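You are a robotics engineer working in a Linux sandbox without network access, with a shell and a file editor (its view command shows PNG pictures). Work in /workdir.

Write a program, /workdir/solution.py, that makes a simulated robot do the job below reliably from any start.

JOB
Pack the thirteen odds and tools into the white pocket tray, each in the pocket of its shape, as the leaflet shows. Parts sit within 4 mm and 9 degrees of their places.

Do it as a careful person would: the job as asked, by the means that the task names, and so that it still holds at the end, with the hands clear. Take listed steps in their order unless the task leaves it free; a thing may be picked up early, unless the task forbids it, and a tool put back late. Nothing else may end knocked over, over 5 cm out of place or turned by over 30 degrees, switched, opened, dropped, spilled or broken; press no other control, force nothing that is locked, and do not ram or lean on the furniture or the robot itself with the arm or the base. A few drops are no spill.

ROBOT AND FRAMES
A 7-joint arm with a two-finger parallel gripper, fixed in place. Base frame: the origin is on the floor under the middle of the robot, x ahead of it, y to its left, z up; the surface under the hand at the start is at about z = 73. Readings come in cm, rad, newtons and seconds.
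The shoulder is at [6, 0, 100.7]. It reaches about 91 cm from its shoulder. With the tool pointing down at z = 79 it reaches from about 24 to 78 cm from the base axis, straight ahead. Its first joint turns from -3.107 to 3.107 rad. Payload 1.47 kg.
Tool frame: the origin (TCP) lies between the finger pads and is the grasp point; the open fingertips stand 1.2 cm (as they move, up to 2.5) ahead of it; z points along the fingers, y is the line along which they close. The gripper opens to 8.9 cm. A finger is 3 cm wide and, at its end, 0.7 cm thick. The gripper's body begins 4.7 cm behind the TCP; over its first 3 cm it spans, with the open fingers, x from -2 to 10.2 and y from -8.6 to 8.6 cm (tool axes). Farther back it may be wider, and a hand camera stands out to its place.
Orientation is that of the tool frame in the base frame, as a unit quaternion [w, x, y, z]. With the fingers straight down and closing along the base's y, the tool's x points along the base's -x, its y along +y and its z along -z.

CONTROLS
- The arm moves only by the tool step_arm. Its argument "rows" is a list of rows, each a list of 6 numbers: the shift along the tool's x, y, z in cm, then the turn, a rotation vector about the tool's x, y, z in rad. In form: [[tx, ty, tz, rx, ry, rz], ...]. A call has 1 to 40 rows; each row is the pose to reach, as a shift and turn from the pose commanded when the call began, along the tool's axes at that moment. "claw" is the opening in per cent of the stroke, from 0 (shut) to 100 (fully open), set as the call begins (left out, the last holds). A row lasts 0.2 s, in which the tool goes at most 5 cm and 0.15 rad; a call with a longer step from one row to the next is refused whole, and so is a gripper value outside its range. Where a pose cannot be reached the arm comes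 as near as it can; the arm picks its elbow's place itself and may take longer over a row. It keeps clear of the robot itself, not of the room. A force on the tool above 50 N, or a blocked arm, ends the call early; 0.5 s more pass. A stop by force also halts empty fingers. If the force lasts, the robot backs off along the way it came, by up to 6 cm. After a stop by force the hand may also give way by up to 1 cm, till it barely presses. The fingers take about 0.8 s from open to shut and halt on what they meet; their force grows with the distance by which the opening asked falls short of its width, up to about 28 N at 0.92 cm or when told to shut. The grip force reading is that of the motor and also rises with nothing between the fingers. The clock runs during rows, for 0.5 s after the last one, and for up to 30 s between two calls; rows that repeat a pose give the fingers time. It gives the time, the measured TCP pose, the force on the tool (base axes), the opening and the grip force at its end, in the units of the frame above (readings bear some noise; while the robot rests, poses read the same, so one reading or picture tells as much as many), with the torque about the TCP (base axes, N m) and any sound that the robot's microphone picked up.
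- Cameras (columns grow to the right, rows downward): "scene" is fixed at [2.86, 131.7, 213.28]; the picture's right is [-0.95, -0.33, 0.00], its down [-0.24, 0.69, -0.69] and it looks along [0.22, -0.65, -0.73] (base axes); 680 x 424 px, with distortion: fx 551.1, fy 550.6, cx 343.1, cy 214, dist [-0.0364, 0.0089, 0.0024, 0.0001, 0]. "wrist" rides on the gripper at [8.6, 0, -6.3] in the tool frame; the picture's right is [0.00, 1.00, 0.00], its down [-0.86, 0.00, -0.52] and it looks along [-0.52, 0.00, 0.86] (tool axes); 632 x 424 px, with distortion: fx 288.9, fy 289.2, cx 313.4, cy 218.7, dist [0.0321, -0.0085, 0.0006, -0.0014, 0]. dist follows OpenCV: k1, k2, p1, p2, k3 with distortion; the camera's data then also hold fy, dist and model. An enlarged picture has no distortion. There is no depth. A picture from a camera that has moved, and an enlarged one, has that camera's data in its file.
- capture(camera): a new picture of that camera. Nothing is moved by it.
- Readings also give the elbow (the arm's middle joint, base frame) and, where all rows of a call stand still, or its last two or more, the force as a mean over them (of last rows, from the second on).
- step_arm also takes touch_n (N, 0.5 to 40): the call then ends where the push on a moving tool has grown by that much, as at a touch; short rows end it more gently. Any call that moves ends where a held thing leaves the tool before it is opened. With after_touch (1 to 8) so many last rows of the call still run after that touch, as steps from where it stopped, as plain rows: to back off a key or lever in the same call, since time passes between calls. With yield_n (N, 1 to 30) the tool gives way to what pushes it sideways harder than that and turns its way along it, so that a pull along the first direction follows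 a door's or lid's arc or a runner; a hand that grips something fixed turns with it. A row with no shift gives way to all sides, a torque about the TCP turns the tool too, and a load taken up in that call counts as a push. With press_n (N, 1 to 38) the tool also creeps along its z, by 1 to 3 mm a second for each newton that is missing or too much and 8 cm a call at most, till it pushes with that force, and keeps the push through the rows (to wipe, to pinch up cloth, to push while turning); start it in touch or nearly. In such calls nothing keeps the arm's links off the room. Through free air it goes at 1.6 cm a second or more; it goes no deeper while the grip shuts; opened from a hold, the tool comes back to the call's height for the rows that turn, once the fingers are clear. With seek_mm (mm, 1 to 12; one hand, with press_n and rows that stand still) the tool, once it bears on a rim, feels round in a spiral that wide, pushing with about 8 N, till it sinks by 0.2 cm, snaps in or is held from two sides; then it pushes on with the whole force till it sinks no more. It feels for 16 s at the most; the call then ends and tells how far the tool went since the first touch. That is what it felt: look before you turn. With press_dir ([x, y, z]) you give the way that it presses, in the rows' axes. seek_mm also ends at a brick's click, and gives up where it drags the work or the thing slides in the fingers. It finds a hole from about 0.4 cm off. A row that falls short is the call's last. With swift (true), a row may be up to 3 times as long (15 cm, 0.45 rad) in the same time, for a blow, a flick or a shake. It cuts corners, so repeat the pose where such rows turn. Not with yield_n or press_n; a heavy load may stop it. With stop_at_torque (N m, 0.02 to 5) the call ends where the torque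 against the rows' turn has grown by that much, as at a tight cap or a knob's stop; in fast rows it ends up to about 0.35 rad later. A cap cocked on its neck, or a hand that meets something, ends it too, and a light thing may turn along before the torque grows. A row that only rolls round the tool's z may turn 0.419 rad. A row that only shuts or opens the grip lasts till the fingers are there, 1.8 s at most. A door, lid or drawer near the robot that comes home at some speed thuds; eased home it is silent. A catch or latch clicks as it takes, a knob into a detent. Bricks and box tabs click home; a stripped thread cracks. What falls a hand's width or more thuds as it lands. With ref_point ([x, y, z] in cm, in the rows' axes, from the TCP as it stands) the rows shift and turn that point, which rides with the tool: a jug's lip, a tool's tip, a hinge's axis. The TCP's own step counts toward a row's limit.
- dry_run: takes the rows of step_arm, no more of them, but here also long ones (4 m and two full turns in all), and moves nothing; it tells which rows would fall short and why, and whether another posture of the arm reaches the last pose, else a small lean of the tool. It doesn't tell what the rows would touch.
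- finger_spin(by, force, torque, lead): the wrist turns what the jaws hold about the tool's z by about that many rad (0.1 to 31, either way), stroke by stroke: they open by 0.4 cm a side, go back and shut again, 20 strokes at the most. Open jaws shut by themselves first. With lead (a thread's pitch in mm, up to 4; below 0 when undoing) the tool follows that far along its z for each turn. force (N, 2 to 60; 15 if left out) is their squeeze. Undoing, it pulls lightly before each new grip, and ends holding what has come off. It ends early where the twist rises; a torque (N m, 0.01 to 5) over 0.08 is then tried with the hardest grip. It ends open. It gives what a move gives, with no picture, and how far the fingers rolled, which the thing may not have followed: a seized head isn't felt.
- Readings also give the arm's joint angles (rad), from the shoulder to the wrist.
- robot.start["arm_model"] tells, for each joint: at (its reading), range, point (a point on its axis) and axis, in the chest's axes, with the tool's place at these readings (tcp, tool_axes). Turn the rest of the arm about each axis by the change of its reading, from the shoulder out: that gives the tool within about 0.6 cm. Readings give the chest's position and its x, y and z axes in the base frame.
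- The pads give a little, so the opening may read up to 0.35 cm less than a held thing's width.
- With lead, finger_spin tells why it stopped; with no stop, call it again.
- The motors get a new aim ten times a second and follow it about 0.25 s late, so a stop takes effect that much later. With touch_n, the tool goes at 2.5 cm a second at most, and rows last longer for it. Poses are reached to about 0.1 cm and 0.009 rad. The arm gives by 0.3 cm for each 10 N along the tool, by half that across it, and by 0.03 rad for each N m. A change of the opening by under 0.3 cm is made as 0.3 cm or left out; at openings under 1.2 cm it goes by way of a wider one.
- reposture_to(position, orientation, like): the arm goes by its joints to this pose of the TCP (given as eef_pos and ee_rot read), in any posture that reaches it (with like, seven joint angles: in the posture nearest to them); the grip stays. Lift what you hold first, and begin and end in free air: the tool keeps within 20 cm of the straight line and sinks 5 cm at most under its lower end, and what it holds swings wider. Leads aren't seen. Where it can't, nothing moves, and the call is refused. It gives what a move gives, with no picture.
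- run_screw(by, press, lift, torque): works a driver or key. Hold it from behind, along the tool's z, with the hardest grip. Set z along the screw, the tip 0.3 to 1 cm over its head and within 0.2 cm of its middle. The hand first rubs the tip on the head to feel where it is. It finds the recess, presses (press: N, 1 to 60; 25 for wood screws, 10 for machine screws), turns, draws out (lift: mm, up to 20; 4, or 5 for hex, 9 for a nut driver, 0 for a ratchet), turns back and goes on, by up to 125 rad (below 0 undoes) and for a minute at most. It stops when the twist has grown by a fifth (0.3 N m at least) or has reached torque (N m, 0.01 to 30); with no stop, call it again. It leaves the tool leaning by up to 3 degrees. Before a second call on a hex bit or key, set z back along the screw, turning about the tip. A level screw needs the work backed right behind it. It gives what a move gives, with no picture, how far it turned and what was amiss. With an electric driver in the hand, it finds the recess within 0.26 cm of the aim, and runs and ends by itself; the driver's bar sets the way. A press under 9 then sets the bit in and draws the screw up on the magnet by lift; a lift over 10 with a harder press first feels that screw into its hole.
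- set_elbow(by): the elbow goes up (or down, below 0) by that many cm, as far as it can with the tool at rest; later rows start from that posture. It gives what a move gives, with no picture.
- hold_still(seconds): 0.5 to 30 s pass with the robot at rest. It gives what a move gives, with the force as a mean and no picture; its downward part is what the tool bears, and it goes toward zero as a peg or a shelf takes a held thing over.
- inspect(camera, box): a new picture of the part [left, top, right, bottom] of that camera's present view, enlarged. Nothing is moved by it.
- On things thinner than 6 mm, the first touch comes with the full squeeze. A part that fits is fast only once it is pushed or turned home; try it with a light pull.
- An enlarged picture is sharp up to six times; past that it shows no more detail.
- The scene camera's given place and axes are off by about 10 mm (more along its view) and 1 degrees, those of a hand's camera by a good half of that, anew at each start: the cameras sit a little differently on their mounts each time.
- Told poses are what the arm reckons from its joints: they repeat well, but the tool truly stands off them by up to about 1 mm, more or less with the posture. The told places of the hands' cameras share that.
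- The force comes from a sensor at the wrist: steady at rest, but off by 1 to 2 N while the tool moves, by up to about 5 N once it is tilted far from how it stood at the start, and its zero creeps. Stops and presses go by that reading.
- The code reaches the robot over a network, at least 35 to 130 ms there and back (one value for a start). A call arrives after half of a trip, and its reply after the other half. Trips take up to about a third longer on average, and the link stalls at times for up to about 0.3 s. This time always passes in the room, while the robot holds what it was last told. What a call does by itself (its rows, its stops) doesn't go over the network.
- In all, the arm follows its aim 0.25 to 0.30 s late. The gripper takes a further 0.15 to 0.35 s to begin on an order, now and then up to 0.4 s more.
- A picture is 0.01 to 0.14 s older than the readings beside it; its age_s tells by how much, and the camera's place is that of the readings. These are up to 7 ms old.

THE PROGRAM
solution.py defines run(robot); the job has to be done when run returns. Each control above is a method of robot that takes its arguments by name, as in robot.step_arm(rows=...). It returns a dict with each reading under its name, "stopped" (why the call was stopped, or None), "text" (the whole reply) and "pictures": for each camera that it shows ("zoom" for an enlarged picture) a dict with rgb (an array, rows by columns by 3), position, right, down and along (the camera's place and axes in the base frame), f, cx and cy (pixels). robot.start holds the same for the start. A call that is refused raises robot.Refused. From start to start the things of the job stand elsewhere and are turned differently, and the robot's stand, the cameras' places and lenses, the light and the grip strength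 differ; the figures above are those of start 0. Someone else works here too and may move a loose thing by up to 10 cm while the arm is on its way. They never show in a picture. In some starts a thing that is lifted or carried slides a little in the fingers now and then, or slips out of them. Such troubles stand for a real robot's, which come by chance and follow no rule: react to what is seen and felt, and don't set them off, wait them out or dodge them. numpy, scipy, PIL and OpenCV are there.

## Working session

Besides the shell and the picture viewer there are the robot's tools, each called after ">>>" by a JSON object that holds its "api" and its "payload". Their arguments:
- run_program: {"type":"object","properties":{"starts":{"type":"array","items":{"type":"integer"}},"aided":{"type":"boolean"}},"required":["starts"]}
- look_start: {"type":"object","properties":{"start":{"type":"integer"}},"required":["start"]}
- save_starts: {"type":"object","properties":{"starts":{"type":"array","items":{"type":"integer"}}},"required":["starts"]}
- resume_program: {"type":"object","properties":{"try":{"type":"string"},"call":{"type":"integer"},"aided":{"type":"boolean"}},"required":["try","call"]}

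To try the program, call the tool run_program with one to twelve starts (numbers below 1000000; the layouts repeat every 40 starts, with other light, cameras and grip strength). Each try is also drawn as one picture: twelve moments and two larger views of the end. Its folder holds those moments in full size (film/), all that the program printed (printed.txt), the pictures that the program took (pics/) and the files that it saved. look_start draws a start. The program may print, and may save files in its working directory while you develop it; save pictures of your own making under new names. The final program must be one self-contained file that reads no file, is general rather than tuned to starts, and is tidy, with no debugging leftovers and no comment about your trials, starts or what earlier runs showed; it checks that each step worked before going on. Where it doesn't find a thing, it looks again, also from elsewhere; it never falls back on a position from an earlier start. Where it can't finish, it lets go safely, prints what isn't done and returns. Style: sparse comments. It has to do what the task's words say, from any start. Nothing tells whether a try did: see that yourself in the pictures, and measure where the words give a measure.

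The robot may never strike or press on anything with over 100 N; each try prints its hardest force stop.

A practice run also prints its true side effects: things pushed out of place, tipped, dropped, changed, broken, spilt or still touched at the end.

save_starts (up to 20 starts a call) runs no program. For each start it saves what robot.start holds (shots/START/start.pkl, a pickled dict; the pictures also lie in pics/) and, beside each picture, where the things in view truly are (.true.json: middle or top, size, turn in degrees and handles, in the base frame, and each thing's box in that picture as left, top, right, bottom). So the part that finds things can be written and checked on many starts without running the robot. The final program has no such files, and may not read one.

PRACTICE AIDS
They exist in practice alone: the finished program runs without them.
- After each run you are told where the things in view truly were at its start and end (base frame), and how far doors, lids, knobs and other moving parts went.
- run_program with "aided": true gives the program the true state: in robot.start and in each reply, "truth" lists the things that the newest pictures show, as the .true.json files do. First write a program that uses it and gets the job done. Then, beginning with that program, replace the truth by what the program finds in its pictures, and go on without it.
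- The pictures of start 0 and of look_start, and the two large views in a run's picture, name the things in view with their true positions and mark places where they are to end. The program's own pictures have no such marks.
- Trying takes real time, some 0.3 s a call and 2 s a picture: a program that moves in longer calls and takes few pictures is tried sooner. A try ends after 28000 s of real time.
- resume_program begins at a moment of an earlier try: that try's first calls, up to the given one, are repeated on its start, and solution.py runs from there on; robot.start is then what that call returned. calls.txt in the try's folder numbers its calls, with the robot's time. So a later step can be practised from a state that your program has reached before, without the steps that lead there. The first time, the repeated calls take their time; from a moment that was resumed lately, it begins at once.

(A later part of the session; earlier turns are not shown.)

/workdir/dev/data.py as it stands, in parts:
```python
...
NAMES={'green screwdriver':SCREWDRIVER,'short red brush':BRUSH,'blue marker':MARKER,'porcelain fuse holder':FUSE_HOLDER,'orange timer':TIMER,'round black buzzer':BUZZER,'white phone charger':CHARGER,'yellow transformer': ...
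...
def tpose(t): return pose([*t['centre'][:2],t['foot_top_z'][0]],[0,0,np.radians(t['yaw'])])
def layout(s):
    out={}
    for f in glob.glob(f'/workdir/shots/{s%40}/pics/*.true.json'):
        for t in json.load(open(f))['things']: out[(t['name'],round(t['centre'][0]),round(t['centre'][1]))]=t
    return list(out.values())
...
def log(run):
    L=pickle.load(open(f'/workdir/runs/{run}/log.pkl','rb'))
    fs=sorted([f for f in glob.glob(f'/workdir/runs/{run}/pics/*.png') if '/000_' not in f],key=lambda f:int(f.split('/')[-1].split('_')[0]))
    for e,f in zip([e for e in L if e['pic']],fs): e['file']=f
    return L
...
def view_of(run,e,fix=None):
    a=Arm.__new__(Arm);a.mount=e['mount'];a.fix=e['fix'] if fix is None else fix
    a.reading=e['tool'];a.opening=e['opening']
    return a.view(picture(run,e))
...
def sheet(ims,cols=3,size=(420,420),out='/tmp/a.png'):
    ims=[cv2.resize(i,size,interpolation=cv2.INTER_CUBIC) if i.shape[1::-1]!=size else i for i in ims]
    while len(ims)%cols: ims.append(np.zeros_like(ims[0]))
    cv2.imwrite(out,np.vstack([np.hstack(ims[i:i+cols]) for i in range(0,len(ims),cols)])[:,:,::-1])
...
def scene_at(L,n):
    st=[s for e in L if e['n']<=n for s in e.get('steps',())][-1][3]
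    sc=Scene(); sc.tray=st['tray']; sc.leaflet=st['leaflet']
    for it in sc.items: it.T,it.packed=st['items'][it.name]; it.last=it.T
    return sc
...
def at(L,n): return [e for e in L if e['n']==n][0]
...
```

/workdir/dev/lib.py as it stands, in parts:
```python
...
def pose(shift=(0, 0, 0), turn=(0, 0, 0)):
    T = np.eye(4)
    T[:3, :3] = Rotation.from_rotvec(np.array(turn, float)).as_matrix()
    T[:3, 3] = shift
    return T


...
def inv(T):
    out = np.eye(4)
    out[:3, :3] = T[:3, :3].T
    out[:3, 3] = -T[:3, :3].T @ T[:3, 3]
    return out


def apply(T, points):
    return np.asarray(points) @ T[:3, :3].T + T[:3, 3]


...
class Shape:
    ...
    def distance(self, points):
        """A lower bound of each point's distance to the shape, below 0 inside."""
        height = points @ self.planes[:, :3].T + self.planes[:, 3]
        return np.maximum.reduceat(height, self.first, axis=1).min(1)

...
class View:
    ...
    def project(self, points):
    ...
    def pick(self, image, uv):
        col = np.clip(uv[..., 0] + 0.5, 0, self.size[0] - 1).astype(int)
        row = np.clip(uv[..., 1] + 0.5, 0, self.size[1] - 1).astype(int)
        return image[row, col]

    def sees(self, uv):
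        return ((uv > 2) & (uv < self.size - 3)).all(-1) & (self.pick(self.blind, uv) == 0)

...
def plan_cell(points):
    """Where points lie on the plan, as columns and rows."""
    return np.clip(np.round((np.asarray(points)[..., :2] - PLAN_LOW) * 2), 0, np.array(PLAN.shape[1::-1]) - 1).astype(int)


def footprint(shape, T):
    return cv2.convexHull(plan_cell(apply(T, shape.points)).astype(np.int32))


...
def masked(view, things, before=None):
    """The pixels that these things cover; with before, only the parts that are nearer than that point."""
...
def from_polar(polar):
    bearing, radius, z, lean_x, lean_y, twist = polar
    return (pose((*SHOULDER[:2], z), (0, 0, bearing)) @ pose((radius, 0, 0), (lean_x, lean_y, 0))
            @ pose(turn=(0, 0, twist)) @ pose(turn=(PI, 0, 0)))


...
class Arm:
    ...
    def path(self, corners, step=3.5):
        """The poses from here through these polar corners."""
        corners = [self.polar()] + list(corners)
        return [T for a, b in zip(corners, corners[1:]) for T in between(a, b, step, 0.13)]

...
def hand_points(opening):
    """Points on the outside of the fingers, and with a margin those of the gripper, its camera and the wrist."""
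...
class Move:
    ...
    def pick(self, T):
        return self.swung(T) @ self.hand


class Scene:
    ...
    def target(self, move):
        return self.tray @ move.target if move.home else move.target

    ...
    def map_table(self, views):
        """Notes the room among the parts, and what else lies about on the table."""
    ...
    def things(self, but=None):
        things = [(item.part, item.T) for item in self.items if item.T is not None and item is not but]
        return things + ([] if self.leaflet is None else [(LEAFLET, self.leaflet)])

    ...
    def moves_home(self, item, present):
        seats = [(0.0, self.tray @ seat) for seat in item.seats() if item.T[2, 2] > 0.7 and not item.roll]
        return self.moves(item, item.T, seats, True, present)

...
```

```bash
cd /workdir; cat src/c_zfind.py; cat dev/data.py; cat dev/x_drop.py; cat build.sh
```

```text
# ---------------------------------------------------------------- finding parts

PER_CM = 3.0
LYING = (1, 1, 0.06, 0.01, 0.01, 0.3)
ASKEW = (0.6, 0.6, 0.6, 0.25, 0.25, 0.25)
SEATED = (0.1, 0.1, 0.05, 0.005, 0.005, 0.03)
UPRIGHT = ((0, 0, 0),)


@functools.lru_cache(None)
def top_layers(part, tumble):
    """The part from above: for each material its colour, its height and a fine mask."""
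    T = part.resting(tumble, np.zeros(3))
    half = int((part.radius + 1.2) * PER_CM)
    steps = np.arange(-3 * half - 1, 3 * half + 2) / (3 * PER_CM)
    spots = np.dstack([*np.meshgrid(steps, steps), np.zeros((len(steps),) * 2)]).reshape(-1, 3)
    t, solid = part.cast(apply(inv(T), 200 * UP), (spots - 200 * UP) @ T[:3, :3])
    colour = np.where(np.isfinite(t), part.colours[solid], -1)
    return [(c, np.median(200 * (1 - t[colour == c])), np.float32(colour == c).reshape(len(steps), -1))
            for c in set(colour) - {-1} if (colour == c).sum() > 20]


def edge_field(image):
    """How surely an edge runs through each pixel, as two maps: a vector at twice the edge's angle."""
    dx, dy = (np.atleast_3d(cv2.Sobel(image, -1, *order)) for order in ((1, 0), (0, 1)))
    field = ((dx + 1j * dy) ** 2).mean(2)
    field /= np.abs(field) + 300
    return np.float32([field.real, field.imag])


@functools.lru_cache(None)
def top_patterns(part, tumble, yaw, by_edges):
    layers = top_layers(part, tumble)
    total = sum(mask.sum() ** 0.3 for _, _, mask in layers)
    patterns = []
    for _, _, mask in layers:
        size = len(mask)
        turned = cv2.warpAffine(mask, cv2.getRotationMatrix2D((size // 2,) * 2, -np.degrees(yaw), 1), (size, size))
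        small = cv2.resize(turned, (size // 3,) * 2, interpolation=cv2.INTER_AREA)
        around = np.maximum(cv2.GaussianBlur(small, (0, 0), 0.6 * PER_CM) - small, 0)
        edges = edge_field(15 * small)
        pattern = edges / np.hypot(*edges).sum() if by_edges else [small / small.sum() - 0.5 * around / around.sum()]
        patterns += [layer * mask.sum() ** 0.3 / total for layer in pattern]
    return patterns


def sightings(view, part, level, tumble, centre, radius, mask, by_edges=False):
    """Where the picture, seen from above, is most like the part's top in its colours or its edges: (score, pose)."""
    low, high = centre[:2] - radius - part.radius - 1, centre[:2] + radius + part.radius + 1
    x, y = np.meshgrid(*(np.arange(a, b, 1 / PER_CM) for a, b in zip(low, high)))
    maps = []
    for colour, height, _ in top_layers(part, tumble):
        uv = view.project(np.dstack([x, y, np.full_like(x, level + height)]))
        layers = edge_field(view.sample(uv)) if by_edges else [view.sample(uv, view.odds(colour, 1))]
        maps += [layer * (view.sees(uv) & (view.pick(mask, uv) == 0)) for layer in layers]
    turns = 1 if any(tumble) else part.turns
    yaws = np.arange(0, 2 * PI / turns - 0.01, PI / (20 if part.radius > 5 else 12)) if turns else [0.0]
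    scores = np.array([sum(cv2.filter2D(layer, -1, pattern)
                           for layer, pattern in zip(maps, top_patterns(part, tumble, yaw, by_edges))) for yaw in yaws])
    best = scores.max(0) * (np.hypot(x - centre[0], y - centre[1]) < radius)
    peaks = np.argwhere((best == maximum_filter(best, 7)) & (best > 0.3))
    lying = part.resting(tumble, np.zeros(3))
    return [(best[p], pose((x[p], y[p], level), (0, 0, yaws[scores[:, p[0], p[1]].argmax()])) @ lying)
            for p in sorted(map(tuple, peaks), key=lambda p: -best[p])[:8]]


def colour_votes(view, part, T, shifts, mask, floor=0.0):
    """For each shift in the picture and each point of the part's near side: the odds of its colour there."""
    points, normals, colour = part.surface
    facing = (unit(apply(inv(T), view.eye) - points) * normals).sum(1)
    keep = (facing > 0.15) & (apply(T, points)[:, 2] > floor)
    kinds = 2 * colour[keep] + (normals[keep] @ T[2, :3] > 0.55)
    uv = view.project(apply(T, points[keep])) + shifts[:, None]
    seen = view.sees(uv) & (view.pick(mask, uv) == 0)
    votes = np.zeros(seen.shape, np.float32)
    for kind in set(kinds):
        votes[:, kinds == kind] = view.pick(view.odds(kind // 2, kind % 2), uv[:, kinds == kind])
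    return votes * seen, seen, facing[keep], colour[keep]


def slide(view, part, T, mask):
    """Shifts a pose a little to where its colours agree best."""
    middle = apply(T, part.middle)
    shifts = (np.argwhere(np.ones((5, 5))) - 2) * 0.22 * view.f / np.linalg.norm(middle - view.eye)
    votes, _, facing, _ = colour_votes(view, part, T, shifts, mask)
    score = votes @ facing / facing.sum() - 0.02 * np.abs(np.argwhere(np.ones((5, 5))) - 2).sum(1)
    moved = view.on_level([view.project(middle) + shifts[score.argmax()]], middle[2])[0]
    return score.max(), shifted(T, moved - middle)


def judge(view, part, fit, mask, floor=0.0):
    """Rates a fit by its outline and its colours above the level floor, from 0 to 1."""
    votes, seen, facing, colour = colour_votes(view, part, fit.T, np.zeros((1, 2)), mask, floor)
    weight = facing * seen[0]
    agree = np.clip(votes[0] / 2 + 0.75, 0, 1)
    each = [(agree @ (weight * (colour == c)) + 1) / (weight[colour == c].sum() + 2) for c in set(colour)]
    fit.visible = weight.sum() / max(facing.sum(), 1)
    fit.rating = fit.support * np.sqrt(agree @ weight / max(weight.sum(), 1) * min(each, default=0))
    fit.rating *= 1 if fit.T[2, 2] > 0.7 else 0.9
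    return fit


def settle(part, T):
    """The same pose, with a rod rolled so that its z points up."""
    if part.kind != "rod":
        return T
    side = unit(np.cross(UP, T[:3, 0]))
    level = frame(T[:3, 0], side, np.cross(T[:3, 0], side), apply(T, part.middle))
    return level @ pose(-part.middle)


def read_marks(view, part, T):
    """Turns the pose about the part's axis to where its marks stand out most."""
    def contrast(P):
        mark, beside = (view.sample(view.project(apply(P, points))[None]) for points in part.marks)
        return np.linalg.norm(beside - mark, axis=2).mean() if part.turns else (beside - mark).mean()

    yaws = [0, PI] if part.turns else np.linspace(-PI, PI, 60, endpoint=False) / part.repeats
    return max((T @ pose(turn=(0, 0, yaw)) for yaw in yaws), key=contrast)


def read_ends(view, part, T):
    """Tells the part's top from its underside by whether the end that faces the camera shows the inlay."""
    facing = unit(view.eye - apply(T, part.middle)) @ T[:3, 2]
    T = T if facing > 0 else part.flipped(T)
    inlay, beside = (np.median(view.sample(view.project(apply(T, points))[None])[0], axis=0) for points in part.inlay)
    trace('ends', round(facing, 2), round(np.linalg.norm(inlay - beside) / np.linalg.norm(inlay + beside + 20), 2))
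    return T if np.linalg.norm(inlay - beside) > 0.19 * np.linalg.norm(inlay + beside + 20) else part.flipped(T)


def read_roll(view, T):
    """How far the screwdriver has rolled from its rest, in which the black stripes are at its sides."""
    def greenness(roll):
        line = np.linspace((-5.8, 0, 0), (-2.2, 0, 0), 9) + 1.2 * np.array([0, np.cos(roll), 1 + np.sin(roll)])
        rgb = view.sample(view.project(apply(T, line))[None])[0]
        return np.median(rgb @ (-1, 2, -1) / (rgb.sum(1) + 15))

    green = {roll: greenness(roll % PI) for roll in (PI / 4, PI / 2, -PI / 4)}
    trace('roll', np.round(list(green.values()), 2))
    return min(green, key=green.get) * (min(green.values()) < 0.4 * max(green.values()))


def masked(view, things, before=None):
    """The pixels that these things cover; with before, only the parts that are nearer than that point."""
    mask = np.zeros_like(view.blind)
    for shape, T in things:
        if before is None or (isinstance(shape, Part) and
                              np.linalg.norm(apply(T, shape.middle) - view.eye) < np.linalg.norm(before - view.eye)):
            view.cover(mask, apply(T, shape.points))
    return mask


def fit_in_depth(views, part, T, things):
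    """The best fit to two views of a part that may lie anyhow, and nearer or farther than this pose."""
    T = fit_pose(views[:1], part, T, ASKEW, 0.4, things).T
    ray = unit(apply(T, part.middle) - views[0].eye)
    return max((fit_pose(views, part, shifted(T, by * ray), ASKEW, 0.4, things) for by in (0, -0.9, 0.9, 1.8)),
               key=lambda fit: fit.support)


def guesses(view, part, level, centre, radius, mask, tumbles):
    return sorted((slide(view, part, T, mask) for tumble in tumbles
                   for _, T in sightings(view, part, level, tumble, centre, radius, mask)), key=lambda guess: -guess[0])


def search(view, part, level, centre, radius, things, tumbles=UPRIGHT):
    """Fits of the part lying on this level within radius of centre."""
    mask = masked(view, things)
    fits = [judge(view, part, fit_pose([view], part, T, LYING, 0.4, things), mask)
            for score, T in guesses(view, part, level, centre, radius, mask, tumbles)[:3 + len(tumbles)] if score > -0.3]
    return [fit for fit in fits if fit.visible > 0.55]


def search_tray(view, part, tray, things):
    """Fits of the part lying anyhow on the tray, whose own colours and rims mustn't be taken for it."""
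    mask = masked(view, things)
    on_tray = view.against(masked(view, [(TRAY_BULK, tray)]) & ~mask)
    view, tumbles = view.without(TRAY.rims(tray)), UPRIGHT + part.tumbles() + part.leanings()
    level = tray[2, 3] + TRAY_TOP
    by_edges = sorted((guess for tumble in tumbles for guess in sightings(view, part, level, tumble, tray[:3, 3], 19, mask, True)),
                      key=lambda guess: -guess[0])
    by_colour = guesses(on_tray, part, level, tray[:3, 3], 19, mask, tumbles)
    fits = [fit_pose([view], part, T, ASKEW, 0.4, things) for _, T in by_colour[:20] + by_edges[:8]]
    return [judge(view, part, fit, masked(view, things, apply(fit.T, part.middle))) for fit in fits]
import sys,pickle,glob,json; sys.path.insert(0,'/workdir/dev')
from lib import *
np.set_printoptions(suppress=True,linewidth=200,precision=3)
NAMES={'green screwdriver':SCREWDRIVER,'short red brush':BRUSH,'blue marker':MARKER,'porcelain fuse holder':FUSE_HOLDER,'orange timer':TIMER,'round black buzzer':BUZZER,'white phone charger':CHARGER,'yellow transformer':TRANSFORMER,'dark red scent bottle':BOTTLE,'teal block battery':BATTERY,'tall blue capacitor':CAPACITOR,'round silver motor':MOTOR}
NAME={v:k.split()[-1] for k,v in NAMES.items()}
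def tpose(t): return pose([*t['centre'][:2],t['foot_top_z'][0]],[0,0,np.radians(t['yaw'])])
def layout(s):
    out={}
    for f in glob.glob(f'/workdir/shots/{s%40}/pics/*.true.json'):
        for t in json.load(open(f))['things']: out[(t['name'],round(t['centre'][0]),round(t['centre'][1]))]=t
    return list(out.values())
S8=(0,1,2,6,7,8,16,23,30,33,36,39)
def views008(s):
    fix=pickle.load(open('/workdir/dev/fix008.pkl','rb'))[s]
    out=[]
    V=pickle.load(open(f'/workdir/runs/008_start{s}/views.pkl','rb'))[:8]
    for v in V:
        w=View(v,fix)
        for h in finger_hulls(v['open']): w.cover(w.blind,apply(v['tool'],h))
        out.append(w)
    tr={}
    for v in V:
        for t in v['truth']: tr[(t['name'],round(t['centre'][0]),round(t['centre'][1]))]=t
    return out,list(tr.values())
def zooms0():
    he=pickle.load(open('/workdir/dev/he0.pkl','rb'))
    return [(View(v,pose(he[:3],he[3:6])),v['truth']) for v in pickle.load(open('/workdir/dev/views0.pkl','rb')) if v['name'] in NAMES]
def draw(im,w,P,T,col=(255,0,255),k=1):
    uv=w.project(apply(T,P.outline(apply(inv(T),w.eye),w.f*k,300)[0]))
    for p in uv: cv2.circle(im,tuple((((p+.5)*k-.5)*16).astype(int)),10,col,-1,cv2.LINE_AA,4)
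S9=(0,1,2,5,6,7,15,16,19,21,29,32)
def log(run):
    L=pickle.load(open(f'/workdir/runs/{run}/log.pkl','rb'))
    fs=sorted([f for f in glob.glob(f'/workdir/runs/{run}/pics/*.png') if '/000_' not in f],key=lambda f:int(f.split('/')[-1].split('_')[0]))
    for e,f in zip([e for e in L if e['pic']],fs): e['file']=f
    return L
def picture(run,e):
    c,p=list(e['pic'].items())[0]
    return dict(p,rgb=cv2.imread(e['file'])[:,:,::-1])
def view_of(run,e,fix=None):
    a=Arm.__new__(Arm);a.mount=e['mount'];a.fix=e['fix'] if fix is None else fix
    a.reading=e['tool'];a.opening=e['opening']
    return a.view(picture(run,e))
def load(run,fix=None):
    L=log(run);tr={}
    for e in L:
        for t in e['out'].get('truth') or (): tr[(t['name'],round(t['centre'][0]),round(t['centre'][1]))]=t
    return [view_of(run,e,fix) for e in L if 'tool' in e],list(tr.values())
ITEM={s[0]:s[1] for s in STEPS}
def sheet(ims,cols=3,size=(420,420),out='/tmp/a.png'):
    ims=[cv2.resize(i,size,interpolation=cv2.INTER_CUBIC) if i.shape[1::-1]!=size else i for i in ims]
    while len(ims)%cols: ims.append(np.zeros_like(ims[0]))
    cv2.imwrite(out,np.vstack([np.hstack(ims[i:i+cols]) for i in range(0,len(ims),cols)])[:,:,::-1])
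def crop(w,P,Ts,size=420,label='',margin=1.35):
    uv=w.project(apply(Ts[0],P.points)); c=(uv.min(0)+uv.max(0))/2; h=max(20,(uv.max(0)-uv.min(0)).max()/2*margin); k=size/2/h
    M=np.array([[k,0,size/2-k*c[0]],[0,k,size/2-k*c[1]]])
    im=cv2.warpAffine(w.rgb,M,(size,size),flags=cv2.INTER_CUBIC)
    for T,col in zip(Ts,((255,0,255),(0,255,255),(0,255,0))):
        if col is None: continue
        uv=w.project(apply(T,P.outline(apply(inv(T),w.eye),w.f*k/3,300)[0])); uv=uv[w.sees(uv)]
        for p in uv: cv2.circle(im,tuple(((p*k+M[:,2])*16).astype(int)),14,col,-1,cv2.LINE_AA,4)
    cv2.putText(im,str(label),(4,16),0,0.55,(255,255,0),1,cv2.LINE_AA)
    return im
def matches(w,P,T,reach=0.06,size=500,around=None,things=(),label=''):
    """crop with model outline (magenta) and found edges (green trusted)"""
    uv=w.project(apply(T,P.points if around is None else around)); c=(uv.min(0)+uv.max(0))/2; h=(uv.max(0)-uv.min(0)).max()/2*1.12; k=size/2/h
    M=np.array([[k,0,size/2-k*c[0]],[0,k,size/2-k*c[1]]]); im=cv2.warpAffine(w.rgb,M,(size,size),flags=cv2.INTER_CUBIC)
    m=match_outline(w,P,T,max(1.6,reach*w.f/np.linalg.norm(T[:3,3]-w.eye)),things)
    if m:
        for p,q,t in zip(w.project(apply(T,m[0])),m[2],m[3]):
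            cv2.circle(im,tuple(((p*k+M[:,2])*16).astype(int)),10,(255,0,255),-1,cv2.LINE_AA,4)
            if t>0.3: cv2.circle(im,tuple(((q*k+M[:,2])*16).astype(int)),10,(0,255,255),-1,cv2.LINE_AA,4)
    cv2.putText(im,str(label),(4,16),0,0.55,(255,255,0),1,cv2.LINE_AA)
    return im
def scene_at(L,n):
    st=[s for e in L if e['n']<=n for s in e.get('steps',())][-1][3]
    sc=Scene(); sc.tray=st['tray']; sc.leaflet=st['leaflet']
    for it in sc.items: it.T,it.packed=st['items'][it.name]; it.last=it.T
    return sc
def job_at(L,n):
    j=Job.__new__(Job); j.scene=scene_at(L,n); j.held=None; return j
def at(L,n): return [e for e in L if e['n']==n][0]
def against(sc,view,rims=True,tray=True):
    import copy
    view=copy.copy(view);view.odds_cache={}
    if tray: view.known=1-masked(view,[(TRAY_BULK,sc.tray)])|masked(view,sc.things())
    view.blind=view.blind.copy()
    if rims:
        for ring in TRAY.rings:
            pts=np.linspace(ring,np.roll(ring,-1,0),6,axis=1).reshape(-1,2)
            cv2.polylines(view.blind,[(16*view.project(apply(sc.tray,np.c_[pts,np.full(len(pts),TRAY_TOP)]))).astype(np.int32)],True,1,3,shift=4)
    return view


def hooks(job):
    rng = np.random.default_rng(int(abs(job.arm.joints[0]) * 1e4) + SEED)
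    done, deliver = set(), job.deliver

    def dropping(item, move):
        arm, scene = job.arm, job.scene
        if not move.home or item.name in done or (ONLY and item.name not in ONLY):
            return deliver(item, move)
        done.add(item.name)
        goal = job.above(scene.target(move) @ inv(job.grip), move.width, scene.table + TRAY_TOP + 2)
        poses = arm.path(job.route(goal, arm.opening))
        way = np.array([np.linalg.norm((T - arm.aim)[:2, 3]) for T in poses])
        u = rng.uniform()
        if u < EARLY:
            n = rng.integers(1, max(2, (way < 4).sum() + 1))
        elif u < 0.85:
            n = min((way < rng.uniform(5, 20)).sum(), len(poses) - 1)
        else:
            n = int(len(poses) * rng.uniform(0.6, 0.95))
        arm.follow(poses[:max(n - 1, 1)], settle=0)
        arm.follow((poses[max(n - 1, 1):] + poses[-1:] * 3)[:3], move.width + 1.0, settle=0)
        arm.slipped_at = arm.tool
        trace('DROP', item.name, apply(arm.tool @ job.grip, item.part.middle).round(1))
        return False
    job.deliver = dropping


SEED, ONLY, EARLY = 0, (), 0.35
#!/bin/sh
cd /workdir && cat src/*.py > dev/lib.py
[ "$1" = sol ] && python dev/strip.py
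[ "$1" = dev ] && cat dev/lib.py dev/log_tail.py dev/run_tail.py > solution.py
exit 0
```

```bash
cd /workdir; cat src/c_wtable.py | sed -n 1,99p | grep -n "def find_clutter" -A28; grep -n "down False" runs/023_start28/trace.txt | head -30 | cut -c1-110; grep -n "move capacitor" runs/023_start28/trace.txt | cut -c1-170 | head -40
```

```text
74:def find_clutter(views, tray):
75-    """The cells of the plan that don't look like the bare table round the tray."""
76-    local = np.abs((PLAN - tray[:2, 3]) @ tray[:2, :2])
77-    around = (local < (27, 23)).all(2) & (local > (17, 13)).any(2)
78-    odd = seen = 0
79-    for view in views:
80-        rgb, valid = ground_plan(view, tray[2, 3])
81-        cells = colour_cell(rgb)
82-        if (valid & around).sum() > 1000:
83-            share = np.bincount(cells[valid & around], minlength=np.prod(CELLS)) / (valid & around).sum()
84-            odd, seen = odd + valid * (blur_cells(share)[cells] < 0.002), seen + valid
85-    return cv2.morphologyEx(np.uint8(odd > 0.45 * seen), cv2.MORPH_OPEN, np.ones((3, 3), np.uint8))
86-
87-
88-def calibrate(sightings, tray):
89-    """From views of the tray, each with its fit: the camera's true pose on its mount, the tray, and what is left."""
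90-    corners = TRAY.rims(np.eye(4))[0]
91-
92-    def misses(x):
93-        expected = apply(tray @ pose(x[6:9], (0, 0, x[9])), corners)
94-        found = [apply(view.told @ pose(x[:3], x[3:6]) @ inv(view.pose) @ T, corners) for view, T in sightings]
95-        return np.r_[(found - expected).ravel(), x[:6] * (0.02, 0.02, 0.02, 2, 2, 2)]
96-
97-    best = least_squares(misses, np.zeros(10), loss="soft_l1", f_scale=0.1)
98-    x = best.x
99-    return pose(x[:3], x[3:6]), tray @ pose(x[6:9], (0, 0, x[9])), np.abs(best.fun[:-6]).reshape(-1, 12).max(1)
408:803 down False [0.01 0.15 1.16]
412:812 down False [-0.02  0.01  1.24]
416:821 down False [-0.03  0.14  1.16]
420:831 down False [0.04 0.11 1.93]
424:840 down False [0.05 0.15 2.2 ]
428:850 down False [-0.03  0.08  1.05]
432:859 down False [-0.01  0.05  1.21]
436:869 down False [-0.07 -0.    2.04]
440:878 down False [0.02 0.15 2.14]
444:888 down False [-0.    0.05  1.04]
448:897 down False [-0.06  0.11  1.18]
452:907 down False [0.02 0.08 2.26]
456:916 down False [0.03 0.09 2.21]
495:979 down False [0.02 0.08 1.07]
499:988 down False [0.03 0.01 1.21]
503:998 down False [-0.03  0.05  1.93]
507:1007 down False [0.08 0.09 1.96]
511:1017 down False [ 0.03 -0.02  1.06]
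515:1026 down False [-0.02  0.02  1.27]
519:1036 down False [-0.02  0.09  2.03]
523:1045 down False [-0.04  0.07  2.27]
527:1055 down False [0.02 0.01 1.07]
531:1064 down False [0.02 0.08 1.17]
535:1074 down False [-0.02  0.1   1.94]
539:1083 down False [ 0.05 -0.02  1.97]
543:1093 down False [-0.01 -0.05  1.1 ]
547:1102 down False [0.05 0.1  1.17]
```

```bash
cd /workdir; cat > /tmp/t.py <<'E'
import sys; sys.path.insert(0,'/workdir/dev')
from data import *
import collections
D=collections.defaultdict(list)
for s in range(40):
    for t in layout(s):
        if t['name'] not in NAMES: D[t['name']].append((s,t))
for k,v in D.items(): print(k,len({s for s,_ in v}),np.round(np.max([t['size'] for _,t in v],0),1),np.round(np.max([t['foot_top_z'][1] for _,t in v])-73,1))
# distance from parts to distractors
import itertools
for s in range(40):
    L=layout(s); m=[]
    for a in L:
        if a['name'] in NAMES:
            P=NAMES[a['name']]
            for b in L:
                if b['name'] not in NAMES and 'tray' not in b['name'] and 'leaflet' not in b['name']:
                    m.append((round(P.distance(apply(inv(tpose(a)),np.array([[*b['centre'][:2],73.5]])))[0]-min(b['size'][:2])/2,1),a['name'].split()[-1],b['name']))
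    print(s,sorted(m)[:2])
E
python /tmp/t.py 2>&1 | cut -c1-140
```

```text
white pocket tray 40 [30.8 21.8  2.2] 2.2
peg tin 2 [12. 10.  4.] 4.0
stub aerial 14 [2.3 2.3 7. ] 7.0
yellow peg 2 [7.4 1.9 1.5] 1.5
brass thumb nut 3 [2.5 2.5 1.5] 1.5
leaflet 4 [42.  19.3 26.5] 26.5
radio front shell 4 [24.  14.   4.4] 4.4
white radio knob 1 [3.2 3.2 1.8] 1.8
0 []
1 []
2 [(np.float64(12.7), 'brush', 'peg tin'), (np.float64(16.2), 'timer', 'peg tin')]
3 []
4 []
5 []
6 []
7 [(np.float64(9.3), 'screwdriver', 'stub aerial'), (np.float64(16.6), 'capacitor', 'stub aerial')]
8 []
9 []
10 [(np.float64(9.3), 'screwdriver', 'stub aerial'), (np.float64(13.8), 'charger', 'stub aerial')]
11 [(np.float64(26.2), 'capacitor', 'yellow peg'), (np.float64(28.6), 'buzzer', 'yellow peg')]
12 [(np.float64(14.1), 'screwdriver', 'stub aerial'), (np.float64(17.0), 'capacitor', 'stub aerial')]
13 []
14 [(np.float64(9.6), 'screwdriver', 'stub aerial'), (np.float64(15.9), 'screwdriver', 'brass thumb nut')]
15 []
16 []
17 []
18 []
19 []
20 []
21 [(np.float64(9.3), 'charger', 'stub aerial'), (np.float64(10.3), 'screwdriver', 'stub aerial')]
22 [(np.float64(8.5), 'screwdriver', 'radio front shell'), (np.float64(12.1), 'screwdriver', 'stub aerial')]
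23 [(np.float64(5.1), 'charger', 'stub aerial'), (np.float64(15.6), 'capacitor', 'stub aerial')]
24 []
25 []
26 [(np.float64(7.1), 'battery', 'stub aerial'), (np.float64(13.4), 'screwdriver', 'stub aerial')]
27 []
28 []
29 []
30 [(np.float64(4.8), 'charger', 'stub aerial'), (np.float64(9.8), 'charger', 'radio front shell')]
31 [(np.float64(12.2), 'screwdriver', 'stub aerial'), (np.float64(14.6), 'capacitor', 'stub aerial')]
32 []
33 [(np.float64(5.5), 'bottle', 'stub aerial'), (np.float64(11.0), 'screwdriver', 'radio front shell')]
34 [(np.float64(9.2), 'capacitor', 'stub aerial'), (np.float64(9.7), 'bottle', 'stub aerial')]
35 [(np.float64(15.5), 'brush', 'peg tin'), (np.float64(16.3), 'capacitor', 'peg tin')]
36 []
37 []
38 [(np.float64(12.3), 'charger', 'stub aerial'), (np.float64(19.0), 'charger', 'white radio knob')]
39 [(np.float64(10.4), 'marker', 'stub aerial'), (np.float64(11.6), 'screwdriver', 'stub aerial')]
```

```bash
cd /workdir; sed -n 396,420p runs/023_start28/trace.txt | cut -c1-200; cat > /tmp/t.py <<'E'
import sys; sys.path.insert(0,'/workdir/dev')
from data import *
L=log('023_start28')
print(L[0].keys(), L[800].keys())
for e in L:
    if 780<e['n']<835 and e['pic']:
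        for t in e['out'].get('truth') or ():
            if t['name'] not in NAMES and 'tray' not in t['name'] or 'capac' in t['name'] and t['centre'][1]>40: print(e['n'],t['name'],t['centre'],t['size'],t.get('tilt'))
E
python /tmp/t.py | head -20; cat dev/log_tail.py
```

```text
781 down True [-0.06  0.05  0.03]
782 gripped 2.48 2.5
783 in hand 0.86 198 [-0.03 -0.   -0.  ] [-0.001 -0.007 -0.   ]
785 DROP second capacitor [11.3 43.7 81. ]
785 slipped second capacitor
791 found second capacitor 0.73 [ 7.  51.  74.2] [ 0.  1. -0.]
792 move second capacitor False 7.5 (0, 0) [ 1.56 51.77 76.24 -0.17  0.51  0.32] [ 1.33 48.9  75.89  0.9   0.5   2.07]
795 sight second capacitor (0.62, 0.77, 1.0, array([ 0.02, -0.06, -0.1 ]))
796 ends 0.72 0.39
797 move second capacitor False 7.3 (0, 0) [ 1.56 51.75 76.21 -0.17  0.51  0.32] [ 1.33 48.88 75.93  0.89  0.48  2.07]
799 sight second capacitor (0.66, 0.83, 1.0, array([ 0.01, -0.03, -0.02]))
801 sight second capacitor (0.56, 0.7, 1.0, array([-0.01,  0.05,  0.12]))
803 down False [0.01 0.15 1.16]
806 move second capacitor False 8.6 (0, 0) [ 1.56 51.73 76.24 -0.17  0.51  0.32] [ 1.34 48.86 75.89  0.89  0.49  2.08]
808 sight second capacitor (0.67, 0.83, 1.0, array([-0.01, -0.01, -0.1 ]))
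810 sight second capacitor (0.58, 0.73, 1.0, array([ 0.01, -0.02,  0.09]))
812 down False [-0.02  0.01  1.24]
815 move second capacitor False 10.1 (0, 0) [ 1.56 51.69 76.23 -0.17  0.51  0.32] [ 1.34 48.85 75.9   0.88  0.48  2.07]
817 sight second capacitor (0.67, 0.83, 1.0, array([ 0.  ,  0.04, -0.07]))
819 sight second capacitor (0.62, 0.77, 1.0, array([-0.02,  0.03,  0.09]))
821 down False [-0.03  0.14  1.16]
824 move second capacitor False 10.3 (0, 0) [ 1.56 52.01 76.16 -0.24  0.74 -2.83] [ 1.35 49.5  76.15  0.41  0.65 -0.56]
827 sight second capacitor (0.72, 0.81, 1.0, array([ 0.02,  0.02, -0.04]))
829 sight second capacitor (0.74, 0.83, 1.0, array([-0.04, -0.  , -0.03]))
831 down False [0.04 0.11 1.93]
dict_keys(['n', 'call', 'kw', 'rows', 'out', 'pic']) dict_keys(['n', 'call', 'kw', 'rows', 'out', 'pic', 'tool', 'aim', 'opening', 'fix', 'mount', 'trace', 'steps', 'file'])
783 tall blue capacitor [8.5, 51.4, 75.1] [2.5, 2.5, 4.2] 0
783 stub aerial [3.2, 55.5, 76.5] [2.3, 2.3, 7.0] 0
783 white radio knob [-1.1, 62.6, 73.9] [3.2, 3.2, 1.8] 0
783 brass thumb nut [-7.4, 57.6, 73.7] [2.5, 2.5, 1.5] 0
791 tall blue capacitor [7.0, 51.0, 74.3] [2.5, 2.5, 4.2] 90
791 stub aerial [3.2, 55.5, 76.5] [2.3, 2.3, 7.0] 0
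791 white radio knob [-1.1, 62.6, 73.9] [3.2, 3.2, 1.8] 0
795 tall blue capacitor [7.0, 51.0, 74.3] [2.5, 2.5, 4.2] 90
795 stub aerial [3.2, 55.5, 76.5] [2.3, 2.3, 7.0] 0
795 brass thumb nut [-7.4, 57.6, 73.7] [2.5, 2.5, 1.5] 0
796 tall blue capacitor [7.0, 51.0, 74.3] [2.5, 2.5, 4.2] 90
796 stub aerial [3.2, 55.5, 76.5] [2.3, 2.3, 7.0] 0
796 brass thumb nut [-7.4, 57.6, 73.7] [2.5, 2.5, 1.5] 0
799 tall blue capacitor [7.0, 51.0, 74.3] [2.5, 2.5, 4.2] 90
799 stub aerial [3.2, 55.5, 76.5] [2.3, 2.3, 7.0] 0
799 brass thumb nut [-7.4, 57.6, 73.7] [2.5, 2.5, 1.5] 0
801 tall blue capacitor [7.0, 51.0, 74.3] [2.5, 2.5, 4.2] 90
801 stub aerial [3.2, 55.5, 76.5] [2.3, 2.3, 7.0] 0
801 brass thumb nut [-7.4, 57.6, 73.7] [2.5, 2.5, 1.5] 0


LOG = []
_look = Arm.look


class _Spy:
    def __init__(self, robot):
        self.r = robot; self.start = robot.start; self.Refused = robot.Refused; self.n = 0; self.truth = robot.start.get('truth')

    def __getattr__(self, name):
        def call(**kw):
            self.n += 1
            out = getattr(self.r, name)(**kw)
            self.truth = out.get('truth', self.truth)
            e = dict(n=self.n, call=name, kw={k: v for k, v in kw.items() if k != 'rows'}, rows=len(kw.get('rows', ())),
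                     out={k: v for k, v in out.items() if k != 'pictures'},
                     pic={c: {k: v for k, v in p.items() if k != 'rgb'} for c, p in out.get('pictures', {}).items()})
            LOG.append(e)
            return out
        return call


def _dump():
    import pickle
    pickle.dump(LOG, open('log.pkl', 'wb'))


def _look2(self, box=None):
    v = _look(self, box)
    LOG[-1].update(tool=self.reading, aim=self.aim, opening=self.opening, fix=self.fix, mount=self.mount)
    return v


Arm.look = _look2
```

```bash
cd /workdir; cat dev/run_tail.py; cat > /tmp/t.py <<'E'
import sys; sys.path.insert(0,'/workdir/dev')
from data import *
L=log('023_start28')
def toolpose(e):
    w,x,y,z=e['out']['ee_rot']; return pose(e['out']['eef_pos'],Rotation.from_quat([x,y,z,w]).as_rotvec())
for n in (803,812,831,840):
    e=at(L,n); T=toolpose(e); P=apply(T,hand_points(round(e['out']['opening'],1)))
    d=np.hypot(*(P[:,:2]-(3.2,55.5)).T)-1.15; dz=np.maximum(0,P[:,2]-80)
    i=np.hypot(np.maximum(d,0),dz).argmin()
    print(n,e['out']['stopped'],e['out']['force'],e['out']['wrist_torque'] if 'wrist_torque' in e['out'] else '',P[i],apply(inv(T),P[i]),d[i], e['out']['opening'])
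E
python /tmp/t.py | head -20
```

```text
_trace = []


def trace(*a):
    _trace.append(' '.join(str(x) for x in (_spy.n, *a)))
    if LOG:
        LOG[-1].setdefault('trace', []).append(a)


def _state(job):
    s = job.scene
    return dict(tray=s.tray, leaflet=s.leaflet, items={i.name: (i.T, i.packed) for i in s.items},
                held=job.held and (job.held.name, job.grip))


def _wrap(name):
    f = getattr(Job, name)

    def g(self, *a, **k):
        before = _state(self)
        e = LOG[-1] if LOG else {}
        out = f(self, *a, **k)
        if name == 'take':
            e = LOG[-1]
        e.setdefault('steps', []).append((name, [getattr(x, 'name', None) for x in a], before, _state(self)))
        return out
    setattr(Job, name, g)


for _n in ('sight_held', 'seated', 'refresh', 'take'):
    _wrap(_n)


def hooks(job):
    pass


#HOOKS
def run(robot):
    global _spy
    import time
    np.set_printoptions(suppress=True, linewidth=200, legacy='1.25')
    _spy = _Spy(robot)
    try:
        job = Job(_spy)
        hooks(job)
        job.run()
    finally:
        _dump()
        open('trace.txt', 'w').write('\n'.join(_trace) + '\n')
        print('cpu', round(time.process_time()), 'calls', _spy.n)
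803 stopped in row 7: the force on the tool changed by as much as was asked; the commanded pose now lies on the row's line, as far along as the tool got [0.5, 0.2, 2.0] [0.11, 0.12, -0.04] [ 3.265 55.693 79.955] [ 2.7 -2.2 -4.5] -0.9463487267223847 4.85
812 stopped in row 7: the force on the tool changed by as much as was asked; the commanded pose now lies on the row's line, as far along as the tool got [0.3, 0.1, 1.4] [0.09, 0.09, -0.03] [ 3.327 55.532 79.961] [ 2.7 -2.2 -4.5] -1.0191009758060328 4.85
831 stopped in row 5: the force on the tool changed by as much as was asked; the commanded pose now lies on the row's line, as far along as the tool got [0.4, -0.2, 2.3] [0.17, 0.15, -0.03] [ 3.028 56.371 79.344] [-2.7  2.2 -4.5] -0.2621356297394053 4.85
840 stopped in row 4: the force on the tool changed by as much as was asked; the commanded pose now lies on the row's line, as far along as the tool got [0.3, -0.3, 1.7] [0.15, 0.12, -0.02] [ 3.085 56.494 79.64 ] [-2.7  2.2 -4.5] -0.14966205873936134 4.88
```

```bash
cd /workdir; ls runs | tr '\n' ' '; cat > dev/t_clutter.py <<'E'
import sys; sys.path.insert(0,'/workdir/dev')
from data import *
import os
seen=set(); ims=[]
for run in sorted(os.listdir('runs'),reverse=True):
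    if not os.path.exists(f'runs/{run}/log.pkl') or int(run[:3])<13 or 'start' not in run: continue
    s=int(run.split('start')[1].split('_')[0])%40
    if s in seen: continue
    try:
        L=log(run); E=[e for e in L if 'tool' in e]
        n=[e['n'] for e in L if any(st[0]=='refresh' for st in e.get('steps',()))][0]
        sc=scene_at(L,n); fix=at(L,E[14]['n'])['fix']
    except Exception as x: continue
    seen.add(s)
    views=[view_of(run,e,fix) for e in E[:8]]
    sc.map_table(views)
    pickle.dump(sc,open(f'/tmp/scene{s}.pkl','wb')) if 0 else 0
    out=[]
    for it in sc.items:
        if it.T is None: continue
        it.marks_read=False
        m=next(sc.moves_home(it,from_polar([0,45,100,0,0,0])),None)
        if m is None: out.append((it.name,'none')); continue
        for nm,T in (('pick',m.pick(it.T)),('place',sc.target(m)@m.hand)):
            P=apply(T,hand_points(round(m.opening,1))); c,r=plan_cell(P).T; z=P[sc.clutter[r,c]>0,2]-sc.table
            if len(z) and z.min()<7.7: out.append((it.name,nm,round(z.min(),1)))
        it.T=sc.target(m)
    print(run,out,flush=True)
    im=np.dstack([sc.clutter*255,sc.room*60,masked.__name__ and sc.room*0]).astype(np.uint8)
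    for sh,T in scene_at(L,n).things(): cv2.fillConvexPoly(im,footprint(sh,T),(0,255,255))
    cv2.putText(im,str(s),(4,16),0,0.55,(255,255,0),1); ims.append(im)
print(ims[0].shape)
sheet(ims,6,(240,int(240*ims[0].shape[0]/ims[0].shape[1])))
E
python dev/t_clutter.py
```

```text
002_start1 004_start0 005_start0 006_start0 007_start4 008_start0 008_start1 008_start16 008_start2 008_start23 008_start30 008_start33 008_start36 008_start39 008_start6 008_start7 008_start8 009_start0 009_start1 009_start15 009_start16 009_start19 009_start2 009_start21 009_start29 009_start32 009_start5 009_start6 009_start7 010_start0 011_start0 011_start1 011_start7 012_start0 013_start15 013_start2 013_start5 013_start6 014_start0 014_start16 014_start17 014_start21 014_start23 014_start26 014_start7 015_start0 016_start17 016_start21 016_start3 017_start17 017_start21 017_start9 018_start16 018_start2 019_start16 019_start2 019_start28 020_start28 021_start28 022_start28 023_start19 023_start28 023_start31 023_start36 023_start36 [('brush', 'pick', np.float64(4.6)), ('fuse holder', 'pick', np.float64(2.0))]
023_start31 [('screwdriver', 'pick', np.float64(4.6))]
023_start28 [('brush', 'pick', np.float64(6.4)), ('bottle', 'pick', np.float64(3.5))]
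023_start19 [('brush', 'pick', np.float64(7.1)), ('first capacitor', 'pick', np.float64(2.1))]
019_start2 [('screwdriver', 'pick', np.float64(7.0)), ('timer', 'pick', np.float64(1.7)), ('first capacitor', 'pick', np.float64(2.1))]
019_start16 [('screwdriver', 'pick', np.float64(6.3)), ('brush', 'pick', np.float64(2.1))]
017_start9 [('screwdriver', 'pick', np.float64(6.4))]
017_start21 [('screwdriver', 'pick', np.float64(5.3)), ('fuse holder', 'pick', np.float64(7.2))]
017_start17 [('screwdriver', 'pick', np.float64(6.4)), ('brush', 'pick', np.float64(6.4)), ('second capacitor', 'pick', np.float64(2.1))]
016_start3 [('battery', 'pick', np.float64(1.9))]
015_start0 [('buzzer', 'pick', np.float64(1.6))]
014_start7 [('brush', 'pick', np.float64(5.6))]
014_start26 [('fuse holder', 'pick', np.float64(2.0)), ('charger', 'pick', np.float64(1.9)), ('battery', 'pick', np.float64(2.0))]
014_start23 [('buzzer', 'pick', np.float64(2.9)), ('battery', 'pick', np.float64(3.2))]
013_start6 [('timer', 'pick', np.float64(2.2))]
013_start5 [('brush', 'pick', np.float64(5.4)), ('marker', 'pick', np.float64(6.3))]
013_start15 [('marker', 'pick', np.float64(6.3)), ('battery', 'pick', np.float64(2.0))]
(360, 270, 3)
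```

View /tmp/a.png

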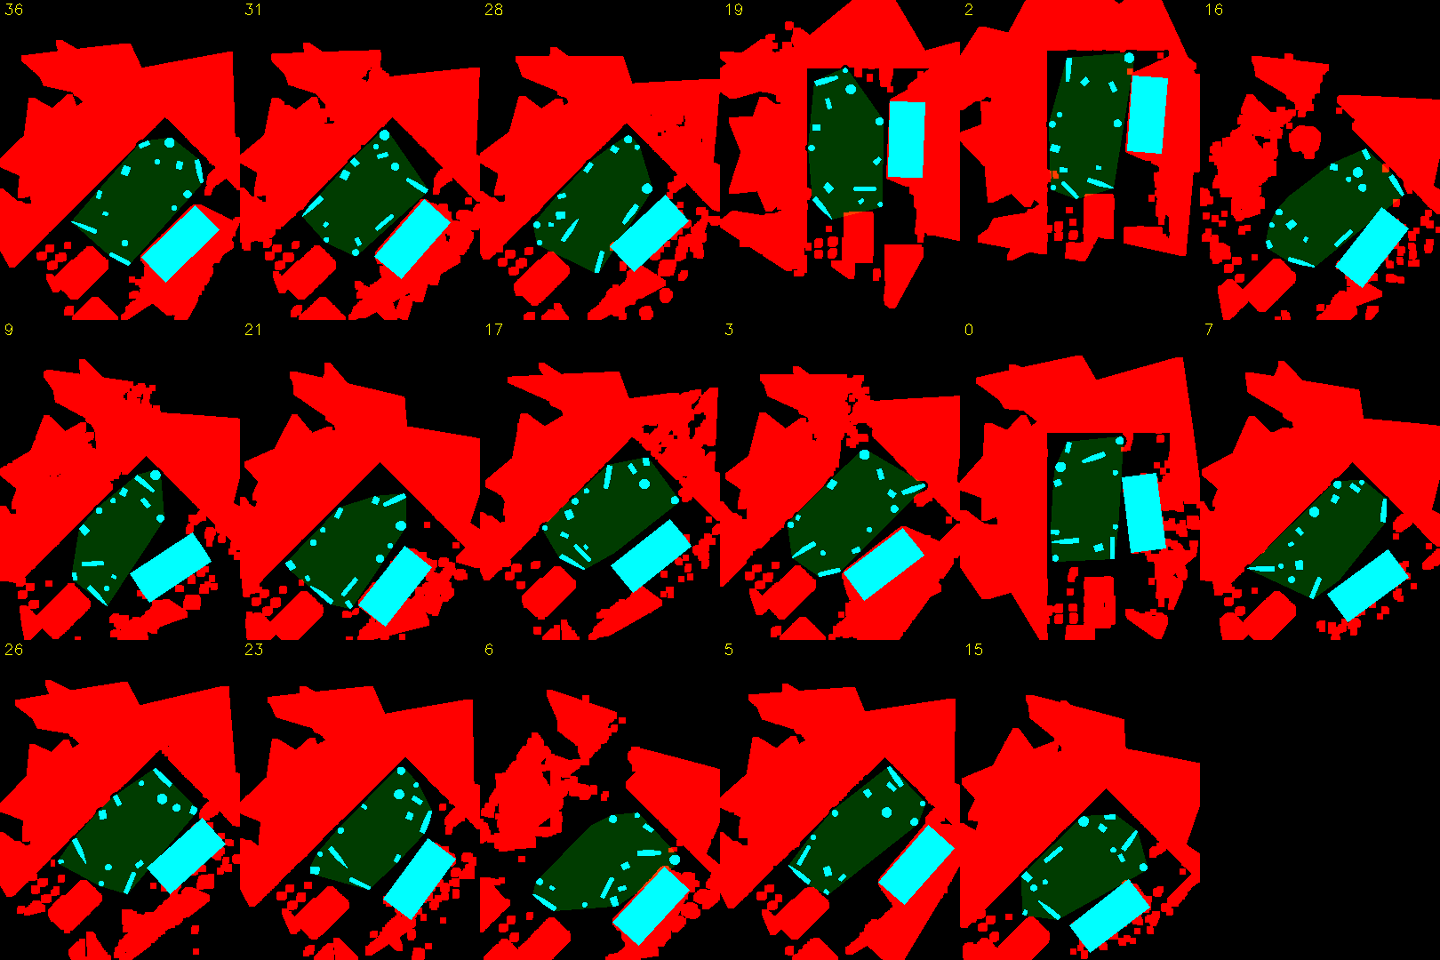

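```bash
cd /workdir; sed -n 1,30p src/c_wtable.py; cat > dev/surveys.py <<'E'
import sys; sys.path.insert(0,'/workdir/dev')
from data import *
import os
def surveys(limit=99):
    seen=set()
    for run in sorted(os.listdir('runs'),reverse=True):
        if not os.path.exists(f'runs/{run}/log.pkl') or int(run[:3])<13 or 'start' not in run: continue
        s=int(run.split('start')[1].split('_')[0])
        if s in seen or len(seen)>=limit: continue
        try:
            L=log(run); E=[e for e in L if 'tool' in e]
            n=[e['n'] for e in L if any(st[0]=='refresh' for st in e.get('steps',()))][0]
            sc=scene_at(L,n); fix=at(L,E[14]['n'])['fix']
        except Exception as x: continue
        seen.add(s); tr={}
        for e in E[:12]:
            for t in e['out'].get('truth') or (): tr[(t['name'],round(t['centre'][0]),round(t['centre'][1]))]=t
        yield s,sc,[view_of(run,e,fix) for e in E[:8]],list(tr.values())
E
cat > /tmp/t.py <<'E'
import sys; sys.path.insert(0,'/workdir/dev')
from surveys import *
ims=[]
for s,sc,views,tr in surveys():
    A=[t for t in tr if t['name']=='stub aerial']
    if not A: print(s,'none'); continue
    c=np.array(A[0]['centre']); V=[v for v in views if v.sees(v.project(c[None]))[0]]
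    print(s,len(V),c,sorted({t['name'] for t in tr if t['name'] not in NAMES}) if s in (36,16,6) else '')
    for v in V[:2]:
        u=v.project(c[None])[0]; ims.append(cv2.getRectSubPix(v.rgb,(70,70),tuple(map(float,u))))
sheet(ims,9,(150,150))
E
python /tmp/t.py
```

```text
# ---------------------------------------------------------------- the table from above

PLAN_LOW = np.array([-25.0, -85.0])
PLAN = np.dstack(np.meshgrid(np.arange(PLAN_LOW[0], 110, 0.5), np.arange(PLAN_LOW[1], 95, 0.5)))


def plan_cell(points):
    """Where points lie on the plan, as columns and rows."""
    return np.clip(np.round((np.asarray(points)[..., :2] - PLAN_LOW) * 2), 0, np.array(PLAN.shape[1::-1]) - 1).astype(int)


def footprint(shape, T):
    return cv2.convexHull(plan_cell(apply(T, shape.points)).astype(np.int32))


def ground_plan(view, z):
    """The picture as seen from above on the level z, and where it is valid."""
    uv = view.project(np.dstack([PLAN, np.full(PLAN.shape[:2], z)]))
    return view.sample(uv), view.sees(uv) & (view.pick(view.known, uv) == 0)


def relief(view, z):
    rgb, valid = ground_plan(view, z)
    grey = np.log(rgb.min(2) + 25)
    return np.clip(grey - cv2.GaussianBlur(grey, (0, 0), 4), -0.25, 0.25) * valid, valid


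def match_pattern(detail, patches, ground, yaws, weight):
36 2 [13.8 52.  76.5] ['brass thumb nut', 'leaflet', 'radio front shell', 'stub aerial', 'white pocket tray']
31 2 [ 6.7 52.  76.5] 
28 2 [ 3.2 55.5 76.5] 
19 2 [36.5 42.  76.5] 
2 2 [36.5 32.  76.5] 
16 2 [ 6.7 59.  76.5] ['brass thumb nut', 'leaflet', 'peg tin', 'radio front shell', 'stub aerial', 'white pocket tray']
9 1 [ 3.2 62.6 76.5] 
21 1 [-0.4 66.1 76.5] 
17 2 [ 6.7 52.  76.5] 
3 2 [ 6.7 52.  76.5] 
0 1 [36.5 67.  76.5] 
7 1 [ 6.7 66.1 76.5] 
26 3 [10.3 48.4 76.5] 
23 2 [13.8 52.  76.5] 
6 1 [ 3.2 69.6 76.5] ['leaflet', 'peg tin', 'stub aerial', 'white pocket tray', 'white radio knob']
5 2 [13.8 52.  76.5] 
15 1 [ 3.2 69.6 76.5] 
```

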